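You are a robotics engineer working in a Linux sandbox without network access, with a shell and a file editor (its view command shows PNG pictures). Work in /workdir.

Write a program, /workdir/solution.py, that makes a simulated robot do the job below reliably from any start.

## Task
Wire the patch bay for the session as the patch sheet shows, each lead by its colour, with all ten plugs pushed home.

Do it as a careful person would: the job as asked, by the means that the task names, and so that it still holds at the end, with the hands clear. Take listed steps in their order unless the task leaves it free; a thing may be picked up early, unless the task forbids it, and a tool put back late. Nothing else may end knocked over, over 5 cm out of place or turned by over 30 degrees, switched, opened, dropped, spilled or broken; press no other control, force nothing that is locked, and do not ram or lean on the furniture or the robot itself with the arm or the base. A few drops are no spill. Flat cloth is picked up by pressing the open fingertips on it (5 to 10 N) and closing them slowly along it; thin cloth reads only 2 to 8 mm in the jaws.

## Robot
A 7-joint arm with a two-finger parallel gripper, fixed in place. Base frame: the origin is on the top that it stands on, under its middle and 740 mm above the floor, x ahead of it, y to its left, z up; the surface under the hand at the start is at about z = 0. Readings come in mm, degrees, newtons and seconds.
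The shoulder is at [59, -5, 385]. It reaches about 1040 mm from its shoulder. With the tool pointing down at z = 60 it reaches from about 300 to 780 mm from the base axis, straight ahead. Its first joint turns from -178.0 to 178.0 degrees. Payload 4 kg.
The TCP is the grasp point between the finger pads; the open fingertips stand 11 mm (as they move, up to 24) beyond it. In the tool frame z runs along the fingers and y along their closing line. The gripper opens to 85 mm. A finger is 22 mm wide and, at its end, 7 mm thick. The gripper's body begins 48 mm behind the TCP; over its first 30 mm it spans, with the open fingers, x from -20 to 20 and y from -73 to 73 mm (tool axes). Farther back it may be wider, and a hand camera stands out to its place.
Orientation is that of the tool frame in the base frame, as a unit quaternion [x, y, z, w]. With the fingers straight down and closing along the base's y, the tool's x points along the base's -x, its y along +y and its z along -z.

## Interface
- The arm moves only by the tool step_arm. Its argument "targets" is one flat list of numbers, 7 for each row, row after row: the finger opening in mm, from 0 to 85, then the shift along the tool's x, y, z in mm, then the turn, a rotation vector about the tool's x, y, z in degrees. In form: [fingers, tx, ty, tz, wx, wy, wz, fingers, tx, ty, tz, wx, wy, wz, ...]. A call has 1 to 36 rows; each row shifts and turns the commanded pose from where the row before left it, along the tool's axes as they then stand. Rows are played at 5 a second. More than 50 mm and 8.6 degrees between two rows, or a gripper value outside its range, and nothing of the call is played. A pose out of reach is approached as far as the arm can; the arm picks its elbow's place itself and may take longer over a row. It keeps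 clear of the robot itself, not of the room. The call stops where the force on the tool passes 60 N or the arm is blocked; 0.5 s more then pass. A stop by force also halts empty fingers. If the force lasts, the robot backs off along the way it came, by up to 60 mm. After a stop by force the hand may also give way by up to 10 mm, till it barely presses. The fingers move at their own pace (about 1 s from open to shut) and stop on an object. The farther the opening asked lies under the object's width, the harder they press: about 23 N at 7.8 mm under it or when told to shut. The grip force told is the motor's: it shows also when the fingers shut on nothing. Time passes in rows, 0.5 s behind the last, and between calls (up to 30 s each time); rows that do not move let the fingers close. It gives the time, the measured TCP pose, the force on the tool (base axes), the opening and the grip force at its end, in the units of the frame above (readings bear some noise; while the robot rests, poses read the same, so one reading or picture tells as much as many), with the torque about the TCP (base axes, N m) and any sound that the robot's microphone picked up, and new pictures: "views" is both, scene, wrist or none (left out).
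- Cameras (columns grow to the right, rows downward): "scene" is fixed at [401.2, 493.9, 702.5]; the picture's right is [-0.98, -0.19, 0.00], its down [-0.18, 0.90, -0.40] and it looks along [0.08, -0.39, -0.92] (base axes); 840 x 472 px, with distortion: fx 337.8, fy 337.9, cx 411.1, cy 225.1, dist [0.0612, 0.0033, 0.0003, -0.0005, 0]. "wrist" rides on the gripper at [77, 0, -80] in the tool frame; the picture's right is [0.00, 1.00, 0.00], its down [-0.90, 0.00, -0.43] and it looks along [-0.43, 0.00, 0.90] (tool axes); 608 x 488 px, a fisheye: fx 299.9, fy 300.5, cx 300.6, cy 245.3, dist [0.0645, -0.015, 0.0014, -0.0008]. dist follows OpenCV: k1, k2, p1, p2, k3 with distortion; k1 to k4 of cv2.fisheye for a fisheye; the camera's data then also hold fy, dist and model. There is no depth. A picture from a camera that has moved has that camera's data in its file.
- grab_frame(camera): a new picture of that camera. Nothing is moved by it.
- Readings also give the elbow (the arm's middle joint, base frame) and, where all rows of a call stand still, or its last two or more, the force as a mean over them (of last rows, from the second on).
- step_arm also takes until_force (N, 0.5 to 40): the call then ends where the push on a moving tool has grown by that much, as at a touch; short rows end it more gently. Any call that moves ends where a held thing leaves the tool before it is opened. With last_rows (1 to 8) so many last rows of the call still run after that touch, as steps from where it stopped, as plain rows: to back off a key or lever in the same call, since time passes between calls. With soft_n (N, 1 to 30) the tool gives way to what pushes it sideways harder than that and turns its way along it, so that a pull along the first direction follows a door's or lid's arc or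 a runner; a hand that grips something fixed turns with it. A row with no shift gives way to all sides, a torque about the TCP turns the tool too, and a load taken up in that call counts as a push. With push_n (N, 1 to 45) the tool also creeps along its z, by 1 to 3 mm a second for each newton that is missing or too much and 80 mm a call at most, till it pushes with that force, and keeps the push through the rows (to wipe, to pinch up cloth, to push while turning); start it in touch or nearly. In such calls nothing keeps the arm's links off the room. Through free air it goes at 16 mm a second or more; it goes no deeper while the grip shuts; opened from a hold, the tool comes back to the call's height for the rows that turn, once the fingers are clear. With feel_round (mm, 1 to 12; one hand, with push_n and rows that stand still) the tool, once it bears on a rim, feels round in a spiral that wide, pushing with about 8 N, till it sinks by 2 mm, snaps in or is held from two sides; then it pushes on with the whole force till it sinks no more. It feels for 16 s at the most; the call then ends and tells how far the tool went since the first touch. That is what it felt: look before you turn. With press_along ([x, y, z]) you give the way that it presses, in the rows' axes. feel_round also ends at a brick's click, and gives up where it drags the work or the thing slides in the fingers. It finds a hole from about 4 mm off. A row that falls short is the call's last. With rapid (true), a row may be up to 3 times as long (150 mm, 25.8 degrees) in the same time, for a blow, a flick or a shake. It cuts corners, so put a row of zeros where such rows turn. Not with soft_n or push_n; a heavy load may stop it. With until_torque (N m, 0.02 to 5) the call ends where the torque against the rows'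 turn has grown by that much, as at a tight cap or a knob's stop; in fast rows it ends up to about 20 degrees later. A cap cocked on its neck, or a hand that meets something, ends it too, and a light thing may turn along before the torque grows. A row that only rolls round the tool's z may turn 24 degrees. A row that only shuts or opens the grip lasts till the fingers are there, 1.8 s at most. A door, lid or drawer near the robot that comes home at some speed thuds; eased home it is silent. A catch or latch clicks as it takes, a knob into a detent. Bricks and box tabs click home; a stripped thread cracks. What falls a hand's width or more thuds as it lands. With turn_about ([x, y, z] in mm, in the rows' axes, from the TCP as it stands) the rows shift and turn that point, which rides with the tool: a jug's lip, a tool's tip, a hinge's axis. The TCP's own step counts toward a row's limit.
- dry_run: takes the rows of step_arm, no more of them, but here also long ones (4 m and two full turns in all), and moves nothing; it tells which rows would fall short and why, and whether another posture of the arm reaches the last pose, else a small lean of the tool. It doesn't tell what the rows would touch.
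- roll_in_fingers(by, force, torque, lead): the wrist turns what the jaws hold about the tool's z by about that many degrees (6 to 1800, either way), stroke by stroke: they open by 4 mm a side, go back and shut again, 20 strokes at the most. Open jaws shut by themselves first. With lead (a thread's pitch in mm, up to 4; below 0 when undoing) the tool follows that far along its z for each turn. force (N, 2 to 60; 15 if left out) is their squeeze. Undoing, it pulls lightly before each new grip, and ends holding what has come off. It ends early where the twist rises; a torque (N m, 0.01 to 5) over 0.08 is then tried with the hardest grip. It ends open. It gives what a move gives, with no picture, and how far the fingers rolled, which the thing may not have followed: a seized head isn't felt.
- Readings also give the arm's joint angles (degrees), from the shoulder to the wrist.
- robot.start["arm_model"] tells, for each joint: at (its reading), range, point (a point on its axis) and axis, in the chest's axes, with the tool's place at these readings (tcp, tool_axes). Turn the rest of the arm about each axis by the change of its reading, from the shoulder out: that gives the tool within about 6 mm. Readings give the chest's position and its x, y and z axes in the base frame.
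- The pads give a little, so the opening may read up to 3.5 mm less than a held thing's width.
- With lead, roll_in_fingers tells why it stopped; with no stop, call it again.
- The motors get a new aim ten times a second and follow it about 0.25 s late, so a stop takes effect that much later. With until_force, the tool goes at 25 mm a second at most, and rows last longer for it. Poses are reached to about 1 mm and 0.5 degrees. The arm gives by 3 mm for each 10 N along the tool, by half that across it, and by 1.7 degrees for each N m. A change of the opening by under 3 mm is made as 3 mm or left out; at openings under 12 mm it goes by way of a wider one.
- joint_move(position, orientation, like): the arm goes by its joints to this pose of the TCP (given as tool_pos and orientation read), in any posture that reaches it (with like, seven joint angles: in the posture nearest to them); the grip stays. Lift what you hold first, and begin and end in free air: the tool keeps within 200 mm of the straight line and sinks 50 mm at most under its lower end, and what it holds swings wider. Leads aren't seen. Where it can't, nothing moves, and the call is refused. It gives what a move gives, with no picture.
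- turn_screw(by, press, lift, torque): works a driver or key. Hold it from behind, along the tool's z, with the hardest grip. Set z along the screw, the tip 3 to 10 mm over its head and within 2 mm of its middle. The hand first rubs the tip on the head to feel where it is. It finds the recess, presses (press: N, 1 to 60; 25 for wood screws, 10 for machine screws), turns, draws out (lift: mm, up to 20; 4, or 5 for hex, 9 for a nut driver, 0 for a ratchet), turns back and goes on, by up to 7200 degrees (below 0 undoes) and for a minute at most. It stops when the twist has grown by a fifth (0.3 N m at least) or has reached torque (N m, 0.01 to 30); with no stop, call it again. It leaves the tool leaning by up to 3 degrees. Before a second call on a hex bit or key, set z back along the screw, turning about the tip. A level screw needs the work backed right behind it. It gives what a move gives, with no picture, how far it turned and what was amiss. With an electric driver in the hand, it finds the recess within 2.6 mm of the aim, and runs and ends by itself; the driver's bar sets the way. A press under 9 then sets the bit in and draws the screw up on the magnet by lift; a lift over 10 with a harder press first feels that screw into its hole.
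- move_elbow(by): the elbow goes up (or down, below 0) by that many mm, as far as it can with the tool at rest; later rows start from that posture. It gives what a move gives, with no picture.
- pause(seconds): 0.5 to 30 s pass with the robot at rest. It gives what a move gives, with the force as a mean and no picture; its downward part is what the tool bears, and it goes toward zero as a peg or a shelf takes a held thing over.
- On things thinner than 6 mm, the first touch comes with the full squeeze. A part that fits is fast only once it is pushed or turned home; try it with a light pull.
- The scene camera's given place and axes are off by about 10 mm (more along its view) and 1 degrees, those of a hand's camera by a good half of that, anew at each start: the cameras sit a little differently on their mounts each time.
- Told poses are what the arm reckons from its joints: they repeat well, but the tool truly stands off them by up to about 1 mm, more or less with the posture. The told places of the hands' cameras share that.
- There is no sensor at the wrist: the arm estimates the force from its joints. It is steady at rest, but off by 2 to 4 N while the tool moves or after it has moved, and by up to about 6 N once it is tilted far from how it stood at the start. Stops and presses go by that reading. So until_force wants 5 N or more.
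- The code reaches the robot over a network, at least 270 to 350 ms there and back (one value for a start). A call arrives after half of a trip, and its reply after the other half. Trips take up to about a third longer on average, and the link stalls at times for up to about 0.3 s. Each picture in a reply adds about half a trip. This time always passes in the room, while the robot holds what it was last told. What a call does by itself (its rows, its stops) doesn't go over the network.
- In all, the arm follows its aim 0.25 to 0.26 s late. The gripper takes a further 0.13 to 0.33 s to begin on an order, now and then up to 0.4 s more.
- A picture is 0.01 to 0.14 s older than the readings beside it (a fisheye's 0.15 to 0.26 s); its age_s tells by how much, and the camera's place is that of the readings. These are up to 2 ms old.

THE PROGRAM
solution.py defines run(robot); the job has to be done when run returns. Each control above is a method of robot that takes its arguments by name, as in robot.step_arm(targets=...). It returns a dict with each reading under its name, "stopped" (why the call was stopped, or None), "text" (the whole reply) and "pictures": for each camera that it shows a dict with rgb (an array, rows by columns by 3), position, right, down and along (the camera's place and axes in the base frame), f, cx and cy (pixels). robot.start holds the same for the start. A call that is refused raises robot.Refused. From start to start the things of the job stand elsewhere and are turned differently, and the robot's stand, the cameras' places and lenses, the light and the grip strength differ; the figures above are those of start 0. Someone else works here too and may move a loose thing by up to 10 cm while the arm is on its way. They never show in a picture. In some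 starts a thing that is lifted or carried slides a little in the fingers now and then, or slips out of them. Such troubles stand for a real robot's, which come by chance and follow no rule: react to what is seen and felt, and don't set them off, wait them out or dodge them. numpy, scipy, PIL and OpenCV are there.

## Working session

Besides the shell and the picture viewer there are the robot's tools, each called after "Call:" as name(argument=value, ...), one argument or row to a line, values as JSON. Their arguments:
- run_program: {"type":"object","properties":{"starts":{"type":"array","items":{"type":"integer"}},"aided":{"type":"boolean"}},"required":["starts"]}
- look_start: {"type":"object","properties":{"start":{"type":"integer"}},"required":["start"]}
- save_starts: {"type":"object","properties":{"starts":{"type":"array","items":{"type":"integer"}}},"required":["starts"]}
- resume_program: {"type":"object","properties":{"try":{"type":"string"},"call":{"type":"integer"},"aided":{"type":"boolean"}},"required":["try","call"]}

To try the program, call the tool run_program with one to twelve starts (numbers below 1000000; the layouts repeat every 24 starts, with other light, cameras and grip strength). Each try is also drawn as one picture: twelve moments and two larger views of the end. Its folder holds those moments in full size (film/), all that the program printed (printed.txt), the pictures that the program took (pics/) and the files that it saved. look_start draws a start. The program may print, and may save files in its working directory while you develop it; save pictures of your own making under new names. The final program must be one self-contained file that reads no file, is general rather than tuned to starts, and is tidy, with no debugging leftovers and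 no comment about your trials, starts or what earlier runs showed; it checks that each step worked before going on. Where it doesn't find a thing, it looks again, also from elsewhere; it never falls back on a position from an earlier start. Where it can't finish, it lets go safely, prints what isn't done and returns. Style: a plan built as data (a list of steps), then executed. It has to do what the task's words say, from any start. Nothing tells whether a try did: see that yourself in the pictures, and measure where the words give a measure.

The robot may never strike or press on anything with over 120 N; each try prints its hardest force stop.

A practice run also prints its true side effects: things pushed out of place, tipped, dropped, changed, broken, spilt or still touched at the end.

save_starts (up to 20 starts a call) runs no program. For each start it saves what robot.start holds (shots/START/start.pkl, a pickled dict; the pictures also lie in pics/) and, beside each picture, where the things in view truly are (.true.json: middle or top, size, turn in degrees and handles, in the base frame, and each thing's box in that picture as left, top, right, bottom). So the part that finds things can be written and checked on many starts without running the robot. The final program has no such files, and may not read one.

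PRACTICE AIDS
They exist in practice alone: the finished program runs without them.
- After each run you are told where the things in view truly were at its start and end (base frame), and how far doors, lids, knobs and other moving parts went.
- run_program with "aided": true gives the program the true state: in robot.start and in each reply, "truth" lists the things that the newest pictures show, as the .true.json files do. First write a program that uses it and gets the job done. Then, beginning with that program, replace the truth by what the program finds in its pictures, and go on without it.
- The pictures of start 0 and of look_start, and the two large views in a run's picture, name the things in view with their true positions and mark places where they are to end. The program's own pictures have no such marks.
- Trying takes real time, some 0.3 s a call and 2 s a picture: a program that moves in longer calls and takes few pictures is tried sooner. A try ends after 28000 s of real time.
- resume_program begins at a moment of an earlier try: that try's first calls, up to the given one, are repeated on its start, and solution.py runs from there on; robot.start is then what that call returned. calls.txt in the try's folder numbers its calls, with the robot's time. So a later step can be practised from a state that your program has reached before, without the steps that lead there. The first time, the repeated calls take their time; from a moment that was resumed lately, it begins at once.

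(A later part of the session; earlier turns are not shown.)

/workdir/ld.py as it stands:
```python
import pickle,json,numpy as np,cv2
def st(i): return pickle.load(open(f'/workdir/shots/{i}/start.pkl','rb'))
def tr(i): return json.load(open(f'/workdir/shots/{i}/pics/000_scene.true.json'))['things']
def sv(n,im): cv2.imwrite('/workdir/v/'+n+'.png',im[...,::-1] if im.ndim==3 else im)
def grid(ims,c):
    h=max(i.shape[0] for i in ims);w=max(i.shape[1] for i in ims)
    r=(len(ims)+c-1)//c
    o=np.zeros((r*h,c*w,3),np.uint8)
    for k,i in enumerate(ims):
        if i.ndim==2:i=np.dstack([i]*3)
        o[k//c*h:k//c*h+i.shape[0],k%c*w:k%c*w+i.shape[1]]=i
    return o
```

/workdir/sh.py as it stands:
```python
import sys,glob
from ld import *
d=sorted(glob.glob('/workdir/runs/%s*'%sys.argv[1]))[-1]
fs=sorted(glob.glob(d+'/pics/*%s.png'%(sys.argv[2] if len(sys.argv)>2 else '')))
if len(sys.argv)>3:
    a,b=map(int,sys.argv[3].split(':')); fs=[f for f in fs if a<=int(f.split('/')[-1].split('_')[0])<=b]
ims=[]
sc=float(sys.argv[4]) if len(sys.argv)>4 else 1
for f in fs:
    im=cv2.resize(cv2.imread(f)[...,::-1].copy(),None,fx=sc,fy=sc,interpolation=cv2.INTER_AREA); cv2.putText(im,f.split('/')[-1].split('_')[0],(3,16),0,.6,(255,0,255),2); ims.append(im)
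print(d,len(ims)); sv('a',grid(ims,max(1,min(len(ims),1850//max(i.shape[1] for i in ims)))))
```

Call:
run_program(
  starts=[3,5,14,20],
  aided=true,
)

```text
start 3: the program ran to its end; ended at 47 s after 13 calls; force stops 0; side effects: none; picture: runs/011_start3/film.png
truly, at the start (base frame, mm): red patch lead middle [785.0, 278.0, 3.0]; red plug middle [806.0, 155.0, 7.0], turned -180.0 degrees; red plug middle [764.0, 155.0, 7.0], turned -180.0 degrees; yellow patch lead middle [270.0, 268.0, 3.0]; yellow plug middle [294.0, 145.0, 7.0], turned -179.0 degrees; yellow plug middle [252.0, 144.0, 7.0], turned -179.0 degrees; blue patch lead middle [147.0, 191.0, 3.0]; blue plug middle [175.0, 69.0, 7.0], turned -177.0 degrees; blue plug middle [133.0, 67.0, 7.0], turned -177.0 degrees; green patch lead middle [890.0, 216.0, 3.0]; green plug middle [911.0, 93.0, 7.0], turned -180.0 degrees; green plug middle [869.0, 93.0, 7.0], turned -180.0 degrees; white patch lead middle [86.0, 378.0, 3.0]; white plug middle [112.0, 257.0, 7.0], turned -179.0 degrees; white plug middle [72.0, 254.0, 7.0], turned -177.0 degrees; patch sheet middle [552.0, -111.0, 133.0], turned -177.0 degrees
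truly, at the end (base frame, mm): red patch lead middle [785.0, 278.0, 3.0]; red plug middle [806.0, 155.0, 7.0], turned -180.0 degrees; red plug middle [764.0, 155.0, 7.0], turned -180.0 degrees; yellow patch lead middle [270.0, 268.0, 3.0]; yellow plug middle [294.0, 145.0, 7.0], turned -179.0 degrees; yellow plug middle [252.0, 144.0, 7.0], turned -179.0 degrees; blue patch lead middle [147.0, 191.0, 3.0]; blue plug middle [175.0, 69.0, 7.0], turned -177.0 degrees; blue plug middle [133.0, 67.0, 7.0], turned -177.0 degrees; green patch lead middle [890.0, 216.0, 3.0]; green plug middle [911.0, 93.0, 7.0], turned -180.0 degrees; green plug middle [869.0, 93.0, 7.0], turned -180.0 degrees; white patch lead middle [86.0, 378.0, 3.0]; white plug middle [112.0, 257.0, 7.0], turned -179.0 degrees; white plug middle [72.0, 254.0, 7.0], turned -177.0 degrees; patch bay middle [528.0, 132.0, 46.0], turned 166.0 degrees
top score 0.8091478776437713
12 [528.2 135.1   0. ] -193.76 [-1.24  1.13  0.53  0.64 -0.19 -0.17] 0.04
0 [530.7 136.2   0. ] -193.7 [-0.53  1.04 -0.3   1.25 -0.34 -0.39] 0.04
0 [530.5 136.    0. ] -193.7 [ 0.03  1.03 -0.92  1.85 -0.49 -0.6 ] 0.04
12 [438.5 169.4   0. ] -191.23 [-100.96    1.06   -5.97    3.88    0.19   -2.54] 2.04
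7 [659. -33.   0.] -186.41 [ 53.85 185.46  59.79  18.5    2.65  -9.13] 17.5
[([528.0, 132.0, 46.0], 166.0)]
True
True [-1.6, 76.1, -15.2, 4.8, 15.7, 71.5, 84.1]
True [-12.1, 8.8, -23.5, 128.5, 4.7, 43.4, 69.0]
True [76.8, 31.6, -13.9, 138.8, 29.5, 15.3, -24.8]
True [23.1, 32.6, -17.9, 138.4, 30.6, 18.5, 22.5]
44.10864186286926

start 5: the program ran to its end; ended at 40 s after 12 calls; force stops 0; side effects: none; picture: runs/011_start5/film.png
truly, at the start (base frame, mm): red patch lead middle [761.0, -349.0, 5.0]; yellow patch lead middle [512.0, 85.0, 4.0]; yellow plug middle [426.0, -7.0, 7.0], turned 128.0 degrees; yellow plug middle [402.0, 26.0, 7.0], turned 127.0 degrees; blue patch lead middle [381.0, 24.0, 3.0]; blue plug middle [300.0, -72.0, 7.0], turned 130.0 degrees; blue plug middle [273.0, -39.0, 7.0], turned 130.0 degrees; green patch lead middle [763.0, -384.0, 5.0]; green plug middle [767.0, -508.0, 7.0], turned 169.0 degrees; green plug middle [725.0, -504.0, 7.0], turned 172.0 degrees; white patch lead middle [259.0, 179.0, 3.0]; white plug middle [223.0, 60.0, 7.0], turned 154.0 degrees; white plug middle [185.0, 78.0, 7.0], turned 154.0 degrees
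truly, at the end (base frame, mm): red patch lead middle [761.0, -349.0, 5.0]; yellow patch lead middle [512.0, 85.0, 4.0]; yellow plug middle [426.0, -7.0, 7.0], turned 128.0 degrees; yellow plug middle [402.0, 26.0, 7.0], turned 127.0 degrees; blue patch lead middle [381.0, 24.0, 3.0]; blue plug middle [300.0, -72.0, 7.0], turned 130.0 degrees; blue plug middle [273.0, -39.0, 7.0], turned 130.0 degrees; green patch lead middle [763.0, -384.0, 5.0]; green plug middle [767.0, -508.0, 7.0], turned 169.0 degrees; white patch lead middle [259.0, 179.0, 3.0]; white plug middle [223.0, 60.0, 7.0], turned 154.0 degrees; white plug middle [185.0, 78.0, 7.0], turned 154.0 degrees; patch bay middle [524.0, -229.0, 46.0], turned 128.0 degrees; patch sheet middle [402.0, -421.0, 133.0], turned 142.0 degrees
top score 0.7745849558482308
12 [ 522.6 -231.6    0. ] -232.05 [-0.31  3.47 -3.36 -0.45 -0.1  -0.1 ] 0.07
0 [ 522.3 -232.4    0. ] -232.03 [-0.12  7.42 -6.23 -0.89 -0.21 -0.26] 0.06
0 [ 522.2 -232.2    0. ] -232.05 [ 0.04 11.46 -9.13 -1.31 -0.35 -0.44] 0.08
8 [ 579.7 -372.     0. ] -228.97 [136.42  40.01  15.53  -1.31   1.5   -2.66] 0.37
0 [ 460.4 -244.8    0. ] -230.36 [110.85  80.57  47.14  -1.43   2.79  -3.95] 2.46
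[([524.0, -229.0, 46.0], 128.0)]
True
True [-32.4, 67.4, 18.1, 17.7, -17.2, 90.3, 77.5]
True [19.9, 0.4, 11.6, 136.3, -0.3, 43.4, 31.5]
True [32.3, 35.5, 0.3, 140.1, 0.3, 27.5, 32.0]
True [6.2, 34.5, 2.5, 124.6, -4.4, 21.2, 36.7]
39.993290424346924

start 14: the program ran to its end; ended at 44 s after 12 calls; force stops 0; side effects: none; picture: runs/011_start14/film.png
truly, at the start (base frame, mm): red patch lead middle [747.0, -368.0, 3.0]; red plug middle [657.0, -455.0, 7.0], turned 125.0 degrees; red plug middle [633.0, -421.0, 7.0], turned 125.0 degrees; yellow patch lead middle [591.0, 9.0, 4.0]; yellow plug middle [480.0, -48.0, 7.0], turned 106.0 degrees; yellow plug middle [465.0, -1.0, 7.0], turned 104.0 degrees; blue patch lead middle [433.0, -12.0, 3.0]; blue plug middle [325.0, -71.0, 7.0], turned 109.0 degrees; blue plug middle [309.0, -32.0, 7.0], turned 111.0 degrees; green patch lead middle [874.0, -393.0, 3.0]; green plug middle [810.0, -500.0, 7.0], turned 139.0 degrees; green plug middle [778.0, -473.0, 7.0], turned 139.0 degrees; white patch lead middle [343.0, 223.0, 3.0]; white plug middle [288.0, 110.0, 7.0], turned 144.0 degrees; white plug middle [254.0, 135.0, 7.0], turned 144.0 degrees; patch sheet middle [327.0, -390.0, 133.0], turned 136.0 degrees
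truly, at the end (base frame, mm): red patch lead middle [747.0, -368.0, 3.0]; yellow patch lead middle [591.0, 9.0, 4.0]; yellow plug middle [480.0, -48.0, 7.0], turned 106.0 degrees; yellow plug middle [465.0, -1.0, 7.0], turned 104.0 degrees; blue patch lead middle [433.0, -12.0, 3.0]; blue plug middle [325.0, -71.0, 7.0], turned 109.0 degrees; blue plug middle [309.0, -32.0, 7.0], turned 111.0 degrees; green patch lead middle [874.0, -393.0, 3.0]; green plug middle [810.0, -500.0, 7.0], turned 139.0 degrees; green plug middle [778.0, -473.0, 7.0], turned 139.0 degrees; white patch lead middle [343.0, 223.0, 3.0]; white plug middle [288.0, 110.0, 7.0], turned 144.0 degrees; white plug middle [254.0, 135.0, 7.0], turned 144.0 degrees; patch bay middle [497.0, -242.0, 46.0], turned 135.0 degrees; patch sheet middle [327.0, -390.0, 133.0], turned 136.0 degrees
top score 0.7743609739081672
12 [ 500.8 -243.7    0. ] -224.46 [ 0.33  0.25  0.94  0.21 -0.11 -0.14] 0.07
0 [ 501.4 -242.4    0. ] -224.48 [ 0.13 -0.42  0.79  0.41 -0.21 -0.27] 0.07
0 [ 501.3 -242.5    0. ] -224.47 [-0.01 -0.99  0.76  0.6  -0.32 -0.4 ] 0.07
12 [ 439.  -171.8    0. ] -222.11 [-96.97  -4.77  -2.5    0.69   0.14  -2.16] 1.06
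7 [ 484.1 -418.3    0. ] -212.45 [ -6.09 194.24  68.84  16.16   4.08 -13.09] 16.43
[([497.0, -242.0, 46.0], 135.0)]
True
True [-41.3, 73.6, -39.4, 12.9, 40.3, 70.5, 90.3]
True [-107.3, 14.6, -64.8, 129.2, 18.6, 46.1, 87.7]
True [12.4, 34.1, -29.1, 138.7, 43.4, 22.3, -25.7]
True [-17.9, 41.2, -25.6, 113.4, 32.3, 32.3, -16.1]
43.00254559516907

start 20: the program ran to its end; ended at 43 s after 12 calls; force stops 0; side effects: none; picture: runs/011_start20/film.png
truly, at the start (base frame, mm): red patch lead middle [843.0, -273.0, 3.0]; red plug middle [759.0, -366.0, 7.0], turned 128.0 degrees; red plug middle [733.0, -333.0, 7.0], turned 128.0 degrees; yellow patch lead middle [510.0, 44.0, 3.0]; yellow plug middle [434.0, -55.0, 7.0], turned 133.0 degrees; yellow plug middle [406.0, -25.0, 7.0], turned 133.0 degrees; blue patch lead middle [326.0, -84.0, 3.0]; blue plug middle [237.0, -172.0, 7.0], turned 106.0 degrees; blue plug middle [226.0, -131.0, 7.0], turned 106.0 degrees; green patch lead middle [807.0, -440.0, 3.0]; green plug middle [704.0, -511.0, 7.0], turned 115.0 degrees; green plug middle [686.0, -473.0, 7.0], turned 115.0 degrees; white patch lead middle [287.0, 22.0, 3.0]; white plug middle [209.0, -75.0, 7.0], turned 132.0 degrees; white plug middle [181.0, -44.0, 7.0], turned 132.0 degrees; patch bay middle [474.0, -282.0, 46.0], turned 132.0 degrees
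truly, at the end (base frame, mm): red patch lead middle [843.0, -273.0, 3.0]; red plug middle [759.0, -366.0, 7.0], turned 128.0 degrees; red plug middle [733.0, -333.0, 7.0], turned 128.0 degrees; yellow patch lead middle [510.0, 44.0, 3.0]; yellow plug middle [434.0, -55.0, 7.0], turned 133.0 degrees; yellow plug middle [406.0, -25.0, 7.0], turned 133.0 degrees; blue patch lead middle [326.0, -84.0, 3.0]; blue plug middle [237.0, -172.0, 7.0], turned 106.0 degrees; blue plug middle [226.0, -131.0, 7.0], turned 106.0 degrees; green patch lead middle [807.0, -440.0, 3.0]; green plug middle [704.0, -511.0, 7.0], turned 115.0 degrees; green plug middle [686.0, -473.0, 7.0], turned 115.0 degrees; white patch lead middle [287.0, 22.0, 3.0]; white plug middle [209.0, -75.0, 7.0], turned 132.0 degrees; white plug middle [181.0, -44.0, 7.0], turned 132.0 degrees; patch bay middle [474.0, -282.0, 46.0], turned 132.0 degrees
top score 0.7840829532969895
12 [ 473.3 -278.8    0. ] -228.33 [ 0.2  -4.37  5.66 -0.13 -0.4  -0.49] 0.05
0 [ 475.2 -277.     0. ] -228.33 [  0.03 -10.1    9.14  -0.25  -0.76  -0.93] 0.05
6 [ 464.2 -268.7    0. ] -221.71 [-43.57 -19.27  14.3   -2.19   4.54  -5.43] 2.13
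12 [ 488.4 -245.7    0. ] -219.45 [-30.83 -30.52 -18.92  -0.05   0.59  -9.09] 12.76
9 [ 447.8 -284.7    0. ] -247.76 [ 85.21  29.46 -14.37   7.48 -18.64  11.72] 13.16
[([474.0, -282.0, 46.0], 132.0)]
True
True [-43.4, 68.4, 4.9, 15.1, -4.5, 91.2, 66.7]
True [3.2, 10.8, -4.5, 124.4, 1.5, 44.6, 13.6]
True [-21.6, 37.2, -1.9, 140.4, 2.4, 29.1, 59.3]
True [-5.1, 34.8, -0.9, 123.8, 1.7, 21.3, 46.0]
42.66291069984436
```

```bash
cd /workdir; ls runs; python3 sh.py 014 wrist 1:100 0.75
```

```text
002_start1
004_start0
005_start0
006_start0
007_start0
008_start0
009_start0
010_start0
011_start14
011_start20
011_start3
011_start5Traceback (most recent call last):
  File "/workdir/sh.py", line 3, in <module>
    d=sorted(glob.glob('/workdir/runs/%s*'%sys.argv[1]))[-1]
      ~~~~~~~~~~~~~~~~~~~~~~~~~~~~~~~~~~~~~~~~~~~~~~~~~~^^^^
IndexError: list index out of range
```

View /workdir/v/a.png

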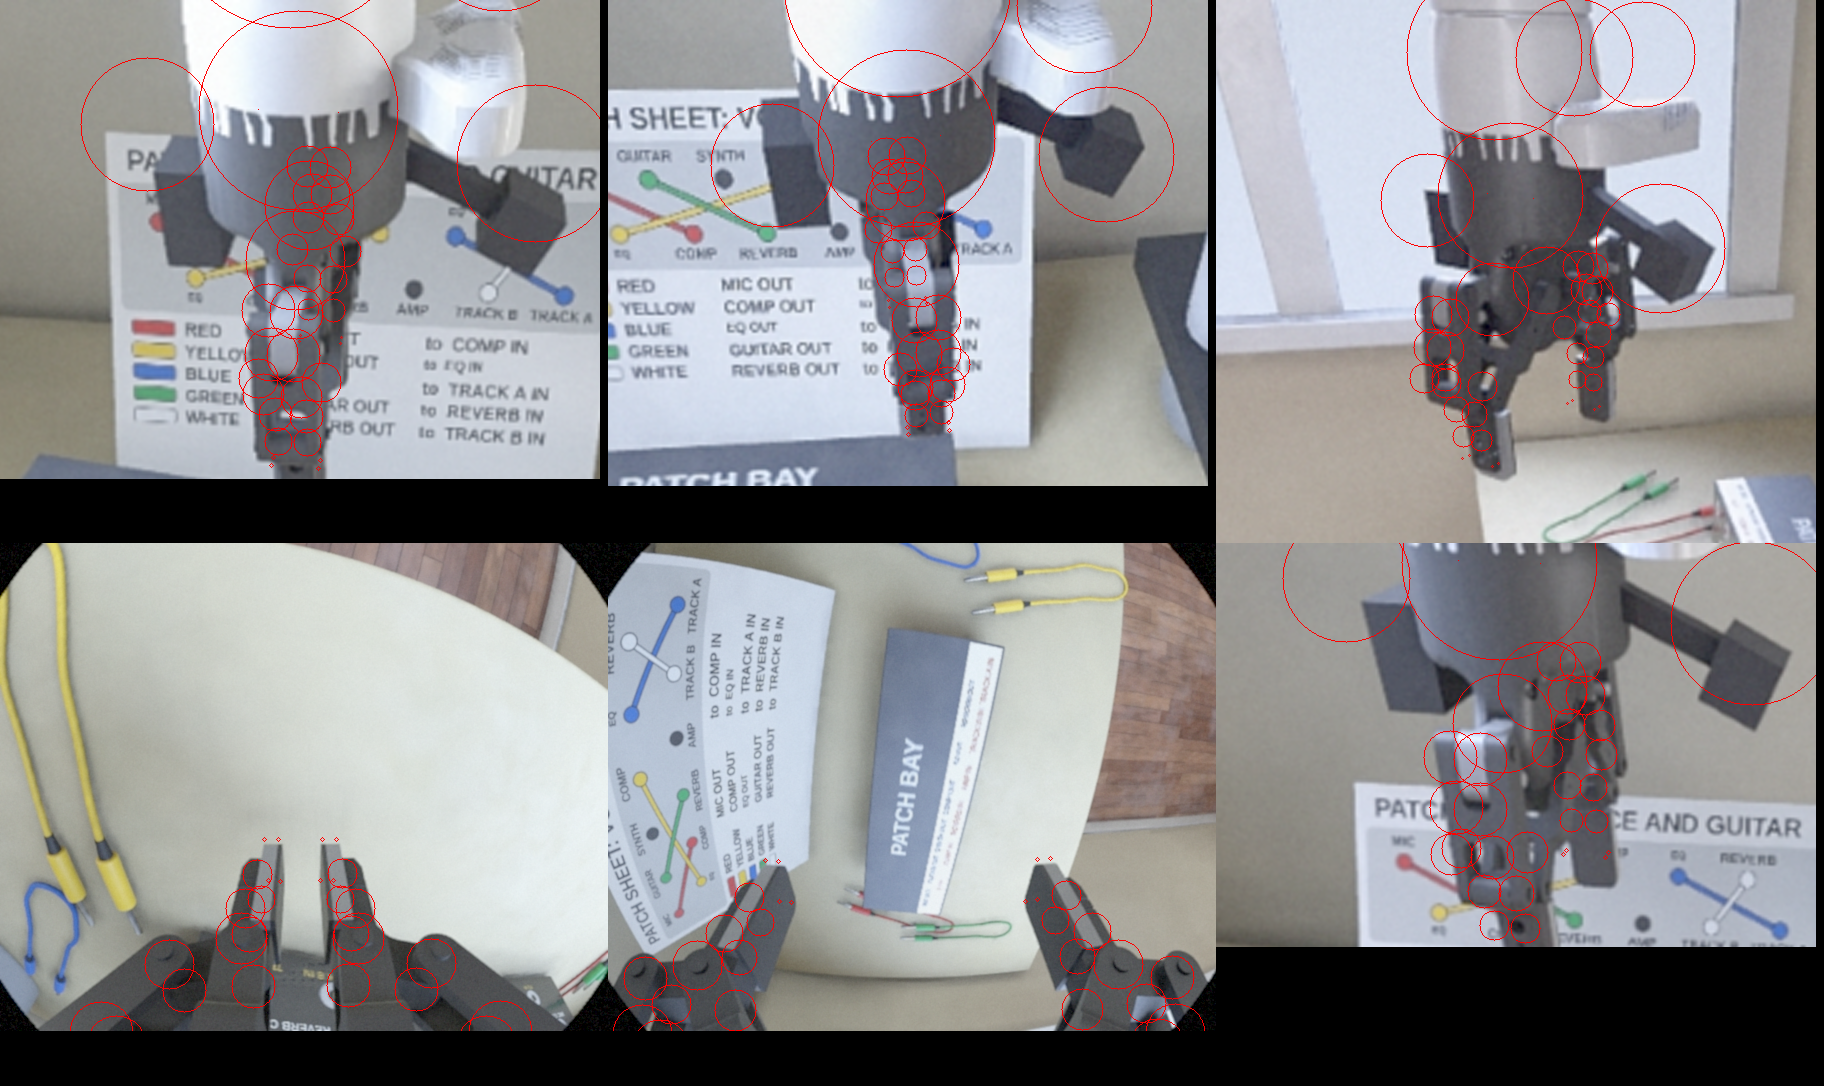

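```bash
cd /workdir && ls && cat mk.sh ed.py sh.py ld.py && cat src/a_head.py
```

```text
cam.py
ed.py
ld.py
lib.py
mk.sh
pics
runs
sh.py
shots
solution.py
src
start0
t1.py
t2.py
t3.py
v
#!/bin/bash
# mk.sh [dev file]: join the parts; a dev file is appended for practice only
cd /workdir; cat src/[a-h]_*.py > lib.py; cat lib.py $@ > solution.py; python3 -c "import solution"
def rep(f,a,b):
    p='/workdir/src/'+f; s=open(p).read(); assert s.count(a)==1,(s.count(a),a); open(p,'w').write(s.replace(a,b))
def between(f,a,b,new):
    p='/workdir/src/'+f; s=open(p).read(); assert s.count(a)==1,(s.count(a),a); i=s.index(a); j=s.index(b,i+1) if b else len(s); open(p,'w').write(s[:i]+new+s[j:])
import sys,glob
from ld import *
d=sorted(glob.glob('/workdir/runs/%s*'%sys.argv[1]))[-1]
fs=sorted(glob.glob(d+'/pics/*%s.png'%(sys.argv[2] if len(sys.argv)>2 else '')))
if len(sys.argv)>3:
    a,b=map(int,sys.argv[3].split(':')); fs=[f for f in fs if a<=int(f.split('/')[-1].split('_')[0])<=b]
ims=[]
sc=float(sys.argv[4]) if len(sys.argv)>4 else 1
for f in fs:
    im=cv2.resize(cv2.imread(f)[...,::-1].copy(),None,fx=sc,fy=sc,interpolation=cv2.INTER_AREA); cv2.putText(im,f.split('/')[-1].split('_')[0],(3,16),0,.6,(255,0,255),2); ims.append(im)
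print(d,len(ims)); sv('a',grid(ims,max(1,min(len(ims),1850//max(i.shape[1] for i in ims)))))
import pickle,json,numpy as np,cv2
def st(i): return pickle.load(open(f'/workdir/shots/{i}/start.pkl','rb'))
def tr(i): return json.load(open(f'/workdir/shots/{i}/pics/000_scene.true.json'))['things']
def sv(n,im): cv2.imwrite('/workdir/v/'+n+'.png',im[...,::-1] if im.ndim==3 else im)
def grid(ims,c):
    h=max(i.shape[0] for i in ims);w=max(i.shape[1] for i in ims)
    r=(len(ims)+c-1)//c
    o=np.zeros((r*h,c*w,3),np.uint8)
    for k,i in enumerate(ims):
        if i.ndim==2:i=np.dstack([i]*3)
        o[k//c*h:k//c*h+i.shape[0],k%c*w:k%c*w+i.shape[1]]=i
    return o
"""Wire a patch bay as its patch sheet shows.

The hand camera is calibrated on the bay's sockets, and the wiring is read from the
sheet's diagram. Then each plug is found, gripped by its barrel, and twisted into its
socket till it snaps home. Lengths are in mm, angles in degrees, forces in newtons.
"""
import itertools
from collections import namedtuple

import cv2
import numpy as np
from scipy.optimize import least_squares
from scipy.spatial.transform import Rotation

X, Y, Z = np.eye(3)

# The bay's frame: origin under the middle of its face, x into it, y to the left, z up.
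BAY_DEPTH, BAY_LENGTH, BAY_HEIGHT = 120.0, 380.0, 92.0
SOCKET_STEP = 56.0
SOCKETS = {(row, i): np.array([0.0, first - SOCKET_STEP * i, height])
           for row, first, height in (("out", 154.0, 72.0), ("in", 126.0, 33.0))
           for i in range(6)}
RING_RADII = (3.7, 9.7)

# A plug along its axis, from the middle of its barrel.
BOOT_END, BARREL_END, PIN_END = -31.0, 19.0, 49.0
BARREL_RADIUS, PIN_RADIUS = 7.0, 3.2
PIN_LENGTH = PIN_END - BARREL_END
COLOURS = ("red", "yellow", "blue", "green", "white")

# The hand's frame: origin where a plug's axis lies between the pads, x away from the
# camera (where a held plug points), y along the closing line, z towards the wrist.
GRIP_BEYOND_TCP = 17.4
TOOL_IN_HAND = np.diag([-1.0, 1.0, -1.0])
SHOULDER = np.array([60.0, 0.0, 385.0])
UPPER_ARM, FOREARM, HAND_LENGTH = 420.8, 314.3, 327.0
WRIST_REACH = (275.0, 726.0)
OPEN, SHUT = 26.0, 0.0
TRAVEL_HEIGHT = 112.0


class Trouble(Exception):
    """A step did not work out."""


# ---------------------------------------------------------------- geometry

class Pose(namedtuple("Pose", "p R")):
    """A frame: its origin and, as columns, its axes."""

    def out(self, points):
        return np.asarray(points, float) @ self.R.T + self.p

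    def into(self, points):
        return (np.asarray(points, float) - self.p) @ self.R

    def then(self, shift=(0, 0, 0), R=np.eye(3)):
        return Pose(self.out(shift), self.R @ R)

    def inverse(self):
        return Pose(-self.p @ self.R, self.R.T)

    def at_height(self, z):
        return Pose(np.array([self.p[0], self.p[1], z]), self.R)

    @property
    def yaw(self):
        return bearing(self.R[:, 0])


def norm(v):
    return np.linalg.norm(v, axis=-1)


def unit(v):
    return v / np.maximum(norm(v), 1e-9)[..., None]


def bearing(v):
    return float(np.degrees(np.arctan2(v[1], v[0])))


def wrap(angle):
    return (angle + 180.0) % 360.0 - 180.0


def turn(vector):
    return Rotation.from_rotvec(vector, degrees=True).as_matrix()


def turn_of(R):
    return Rotation.from_matrix(R).as_rotvec(degrees=True)


def attitude(yaw=0.0, pitch=0.0, roll=0.0):
    """Axes turned by yaw, then rolled about their x, then leant back by pitch."""
    return Rotation.from_euler("ZXY", [yaw, roll, -pitch], degrees=True).as_matrix()


def flat_pose(x, y, yaw, z=0.0):
    return Pose(np.array([x, y, z], float), attitude(yaw))


def lean(up):
    """The least turn that takes z to up."""
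    axis = np.cross(Z, up)
    return turn(unit(axis) * np.degrees(np.arctan2(norm(axis), up[2])))


def corners(low, high):
    return np.array(list(itertools.product(*zip(low, high))), float)


class Box(namedtuple("Box", "pose low high")):
    def distance(self, points):
        q = self.pose.into(points)
        beyond = np.maximum(np.asarray(self.low) - q, q - np.asarray(self.high))
        return norm(np.maximum(beyond, 0)) + np.minimum(beyond.max(-1), 0)


def bay_box(bay):
    return Box(bay, (0, -BAY_LENGTH / 2, 0), (BAY_DEPTH, BAY_LENGTH / 2, BAY_HEIGHT))


BASE = flat_pose(0, 0, 0)
ROBOT_BOXES = [Box(BASE, (-80, -120, 62), (124, 238, 104)),    # mounting plate
               Box(BASE, (-98, -60, 0), (98, 60, 70)),         # pedestal
               Box(BASE, (-70, -98, 0), (70, 98, 70)),
               Box(BASE, (10, -50, 100), (110, 50, 440)),      # the arm's column
               Box(BASE, (-80, 145, 100), (0, 225, 1000))]     # mast


def hand_balls(opening):
    """Centres (hand frame) and radii of balls that fill the hand."""
    h = opening / 2
    tip = -7.0 + 13.4 * (max(opening - 8, 0) / 77) ** 2.2
    quarter = [(10, h + 1, tip + 1, 1), (10, h + 6, tip + 1, 1), (6, h + 7, tip + 15, 6),
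               (6, h + 9, tip + 30, 7), (7, h + 17, tip + 42, 7), (7, h + 25, tip + 51, 8),
               (12, h + 7, tip + 45, 8), (4, h / 2 + 41, tip / 2 + 68, 10), (5, 57, 85, 10),
               (0, 22, 85, 20)]
    balls = [(sx * x, sy * y, z, r) for x, y, z, r in quarter for sx in (-1, 1) for sy in (-1, 1)]
    balls += [(0, 0, 122, 41), (0, 0, 180, 48), (0, 0, 250, 48), (0, 0, 327, 55),
              (-84, 0, 110, 24), (45, 12, 100, 20), (45, -12, 100, 20),
              (-60, 28, 155, 26), (-60, -28, 155, 26)]
    balls = np.array(balls, float)
    return balls[:, :3], balls[:, 3]
```

```bash
cd /workdir && cat src/b_shot.py
```

```text
# ---------------------------------------------------------------- pictures

class Shot:
    """A picture with its camera. mount is the camera's shift and turn on its mount."""

    def __init__(self, picture, mount=np.zeros(6), hand=None, opening=OPEN):
        self.rgb = np.asarray(picture["rgb"], np.float32)
        u, _, v = np.linalg.svd(np.array([picture[k] for k in ("right", "down", "along")]).T)
        self.told = Pose(np.array(picture["position"], float), u @ v)
        self.focal = np.array([picture["f"], picture.get("fy", picture["f"])])
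        self.centre = np.array([picture["cx"], picture["cy"]])
        self.dist = np.r_[picture.get("dist", []), np.zeros(5)]
        self.fisheye = picture.get("model") == "fisheye"
        self.hand, self.opening = hand, opening
        self.remount(mount)

    def remount(self, mount):
        self.camera = self.told.then(mount[:3], turn(mount[3:]))

    def project(self, points):
        q = self.camera.into(points)
        k = self.dist
        if self.fisheye:
            r = np.maximum(norm(q[..., :2]), 1e-9)
            t = np.minimum(np.arctan2(r, q[..., 2]), 1.6)
            xy = q[..., :2] * (t * np.polyval([*k[3::-1], 1], t * t) / r)[..., None]
        else:
            a, b = np.moveaxis(np.clip(q[..., :2] / np.maximum(q[..., 2:], 1e-3), -4, 4), -1, 0)
            r2 = a * a + b * b
            gain = np.polyval([k[4], k[1], k[0], 1], r2)
            xy = np.stack([a * gain + 2 * k[2] * a * b + k[3] * (r2 + 2 * a * a),
                           b * gain + 2 * k[3] * a * b + k[2] * (r2 + 2 * b * b)], -1)
        return xy * self.focal + self.centre

    def sample(self, points, image=None):
        """The picture's values (or those of an image like it) at points in space."""
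        image = self.rgb if image is None else image
        pixels = self.project(points).astype(np.float32)
        values = cv2.remap(image, pixels.reshape(-1, pixels.shape[-2], 2), None, cv2.INTER_LINEAR)
        return values.reshape(pixels.shape[:-1] + image.shape[2:])

    def clear_view(self, boxes=()):
        """1 where neither the lens's rim nor the hand nor one of the boxes fills the picture."""
        rows, columns = self.rgb.shape[:2]
        mask = np.full((rows, columns), not self.fisheye, np.float32)
        if self.fisheye:
            cv2.circle(mask, tuple(self.centre.astype(int)), int(1.09 * self.focal[0]), 1, -1)
        if self.hand is not None:
            h = self.opening / 2
            parts = [((-12, h - 0.5, -8), (12, h + 8, 32)), ((-13, h, 2), (13, h + 14, 32)),
                     ((-15, h, 24), (15, h + 19, 60)), ((-15, h, 35), (15, h + 34, 60)),
                     ((-15, h, 50), (15, h + 48, 80)), ((-20, -65, 64), (20, 65, 90))]
            flipped = self.hand.then(R=attitude(180))
            boxes = [*boxes, *(Box(side, *part) for part in parts for side in (self.hand, flipped))]
        for box in boxes:
            lattice = np.stack(np.meshgrid(*np.linspace(box.low, box.high, 6).T), -1)
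            pixels = self.project(box.pose.out(lattice.reshape(-1, 3)))
            cv2.fillConvexPoly(mask, cv2.convexHull(np.round(pixels).astype(np.int32)), 0)
        return mask


def plane(pose, xs, ys):
    """Points on a frame's xy plane: one row for each y, one column for each x."""
    x, y = np.meshgrid(xs, ys)
    return pose.out(np.stack([x, y, np.zeros_like(x)], -1))


def span(half, step):
    return np.arange(-half, half + step / 2, step, dtype=float)


def blur(image, sigma):
    return cv2.GaussianBlur(np.asarray(image, np.float32), (0, 0), sigma)


def correlation(a, b):
    return float(unit(a - a.mean()) @ unit(b - b.mean()))


def match(image, template):
    """Correlation of an odd-sized template, centred on each pixel of the image."""
    score = cv2.matchTemplate(image.astype(np.float32), template.astype(np.float32),
                              cv2.TM_CCOEFF_NORMED)
    return np.pad(score, [(n // 2, n // 2) for n in template.shape])


def peaks(score, least, apart):
    """Rows and columns of the local maxima over least, the best first."""
    top = cv2.dilate(score, np.ones((2 * apart + 1,) * 2, np.uint8))
    found = np.argwhere((score == top) & (score > least))
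    return found[np.argsort(-score[tuple(found.T)])]


def summit(three):
    """Where the parabola through three values peaks, from the middle one."""
    a, b, c = three
    return float(np.clip(0.5 * (a - c) / min(a - 2 * b + c, -1e-9), -1, 1))


# ---------------------------------------------------------------- finding the bay

def bay_top_shade(x, y):
    """Brightness of the bay's top: a white strip in front, a title on the dark rest."""
    return np.where(x < 36, 1.0, np.where((abs(x - 76) < 11) & (abs(y) < 79), 0.55, 0.0))


def bay_likeness(shot, bay):
    """How well a picture agrees with a dark box at this pose on a lighter table."""
    lid = bay.then((BAY_DEPTH / 2, 0, BAY_HEIGHT))
    points = plane(lid, span(100, 5), span(230, 5))
    eye, q = bay.into(shot.camera.p), bay.into(points)
    box = bay_box(bay)
    with np.errstate(divide="ignore", invalid="ignore"):
        hits = (np.array([box.low, box.high])[:, None, None] - eye) / (q - eye)
    on_box = hits.min(0).max(-1) < hits.max(0).min(-1)
    on_top = box.distance(points) < 0.1
    model = np.where(on_top, bay_top_shade(q[..., 0], q[..., 1]), np.where(on_box, -0.2, 0.75))
    rgb = shot.sample(points)
    seen = rgb.sum(-1) > 3
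    dark = seen & on_top & (abs(q[..., 0] - 78) < 30) & (abs(q[..., 1]) < 150)
    if seen.mean() < 0.7 or dark.sum() < 300:
        return 0.0
    rgb = np.log(blur(rgb, 1) + 10)
    grey, blueness, model = rgb.mean(-1), rgb[..., 2] - rgb[..., 0], blur(model, 1)
    return np.mean([correlation(model[seen], grey[seen]), correlation(model[dark], grey[dark]),
                    correlation(on_box[seen], blueness[seen])])


def bay_guesses(shot):
    """Rough poses of the bay from its top, as (likeness, pose)."""
    step = 6.0
    points = plane(flat_pose(450, 0, 0, BAY_HEIGHT), span(660, step), span(840, step))
    grey = np.log(shot.sample(points, blur(shot.rgb.mean(-1), 1)) + 10)
    guesses = []
    for yaw in range(0, 360, 4):
        q = flat_pose(0, 0, yaw).into(plane(BASE, span(204, step), span(204, step)))
        inside = ((abs(q[..., 0]) < BAY_DEPTH / 2) & (abs(q[..., 1]) < BAY_LENGTH / 2)) * 1.0
        shade = bay_top_shade(q[..., 0] + BAY_DEPTH / 2, q[..., 1])
        weight = inside / inside.sum()
        shade -= (shade * weight).sum()
        spread = cv2.filter2D(grey * grey, -1, weight) - cv2.filter2D(grey, -1, weight) ** 2
        score = cv2.filter2D(grey, -1, shade * weight) / np.sqrt(
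            (spread + 0.01) * (shade * shade * weight).sum(), dtype=np.float32)
        for r, c in peaks(score, 0.45, 4)[:10]:
            guesses.append(flat_pose(*points[r, c, :2], yaw).then((-BAY_DEPTH / 2, 0, 0)))
    return sorted(((bay_likeness(shot, g), g) for g in guesses), key=lambda g: -g[0])


def find_rings(shot, bay):
    """The bright rings of empty sockets, as points on the plane of the bay's face."""
    step = 0.5
    face = bay.then((0, 0, BAY_HEIGHT / 2), np.array([Y, Z, X]).T)
    points = plane(face, span(260, step), span(100, step))
    radius = norm(plane(BASE, span(11.5, step), span(11.5, step)))
    ring = blur((radius > RING_RADII[0]) & (radius < RING_RADII[1]), 1.6)
    grey = shot.sample(points, shot.rgb.mean(-1))
    score = match(grey + np.indices(grey.shape).sum(0) % 2 * 4, ring)
    seen = cv2.blur(shot.sample(points, shot.clear_view()), (33, 33)) > 0.95
    return np.array([points[r, c] + step * (summit(score[r, c - 1:c + 2]) * face.R[:, 0]
                                            + summit(score[r - 1:r + 2, c]) * face.R[:, 1])
                     for r, c in peaks(score, 0.72, 20) if seen[r, c]]).reshape(-1, 3)


def name_rings(rings, bay, free):
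    """Match rings with the whole pattern of free sockets, where the bay is known roughly."""
    found = bay.into(rings)[:, 1:] @ [1, 1j]
    model = np.array([SOCKETS[s][1:] for s in free]) @ [1, 1j]
    matches = set()
    for a, b in itertools.combinations(found, 2):
        for m, n in itertools.permutations(model, 2):
            gain = (b - a) / (n - m)
            if abs(gain - 1) < 0.25 and abs(a - m) < 120:
                miss = abs((a + gain * (model - m))[:, None] - found)
                matches.add(tuple((s, int(row.argmin())) for s, row in zip(free, miss)
                                  if row.min() < 9))
    best = max(matches, key=len, default=())
    if any(len(other) == len(best) and not set(other) & set(best) for other in matches):
        return {}
    return {s: rings[i] for s, i in best}


def near_rings(rings, bay, free, within):
    """Match rings with the free sockets that are expected right there."""
    named = {}
    for s in free:
        miss = norm(rings - bay.out(SOCKETS[s]))
        if len(rings) and miss.min() < within:
            named[s] = rings[miss.argmin()]
    return named


def fit_bay(sightings, bay, mount=None):
    """Fit the bay's pose, and the mount if given, to a list of (shot, named rings).

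    Gives the pose, the mount and the typical misfit in pixels.
    """
    marks = [(shot, np.array([SOCKETS[s] for s in named]), shot.project(list(named.values())))
             for shot, named in sightings if named]
    first = np.r_[bay.p[:2], bay.yaw]

    def misfit(v):
        pose = flat_pose(*v[:3])
        if mount is not None:
            for shot, _, _ in marks:
                shot.remount(v[3:])
        return np.concatenate([(shot.project(pose.out(model)) - pixels).ravel()
                               for shot, model, pixels in marks])

    def cost(v):
        return np.r_[misfit(v), 0.01 * (v[:3] - first), 0.02 * v[3:6], 0.2 * v[6:]]

    start = first if mount is None else np.r_[first, mount]
    v = least_squares(cost, least_squares(cost, start).x, loss="soft_l1", f_scale=0.6).x
    return flat_pose(*v[:3]), v[3:], float(np.percentile(abs(misfit(v)), 80))
```

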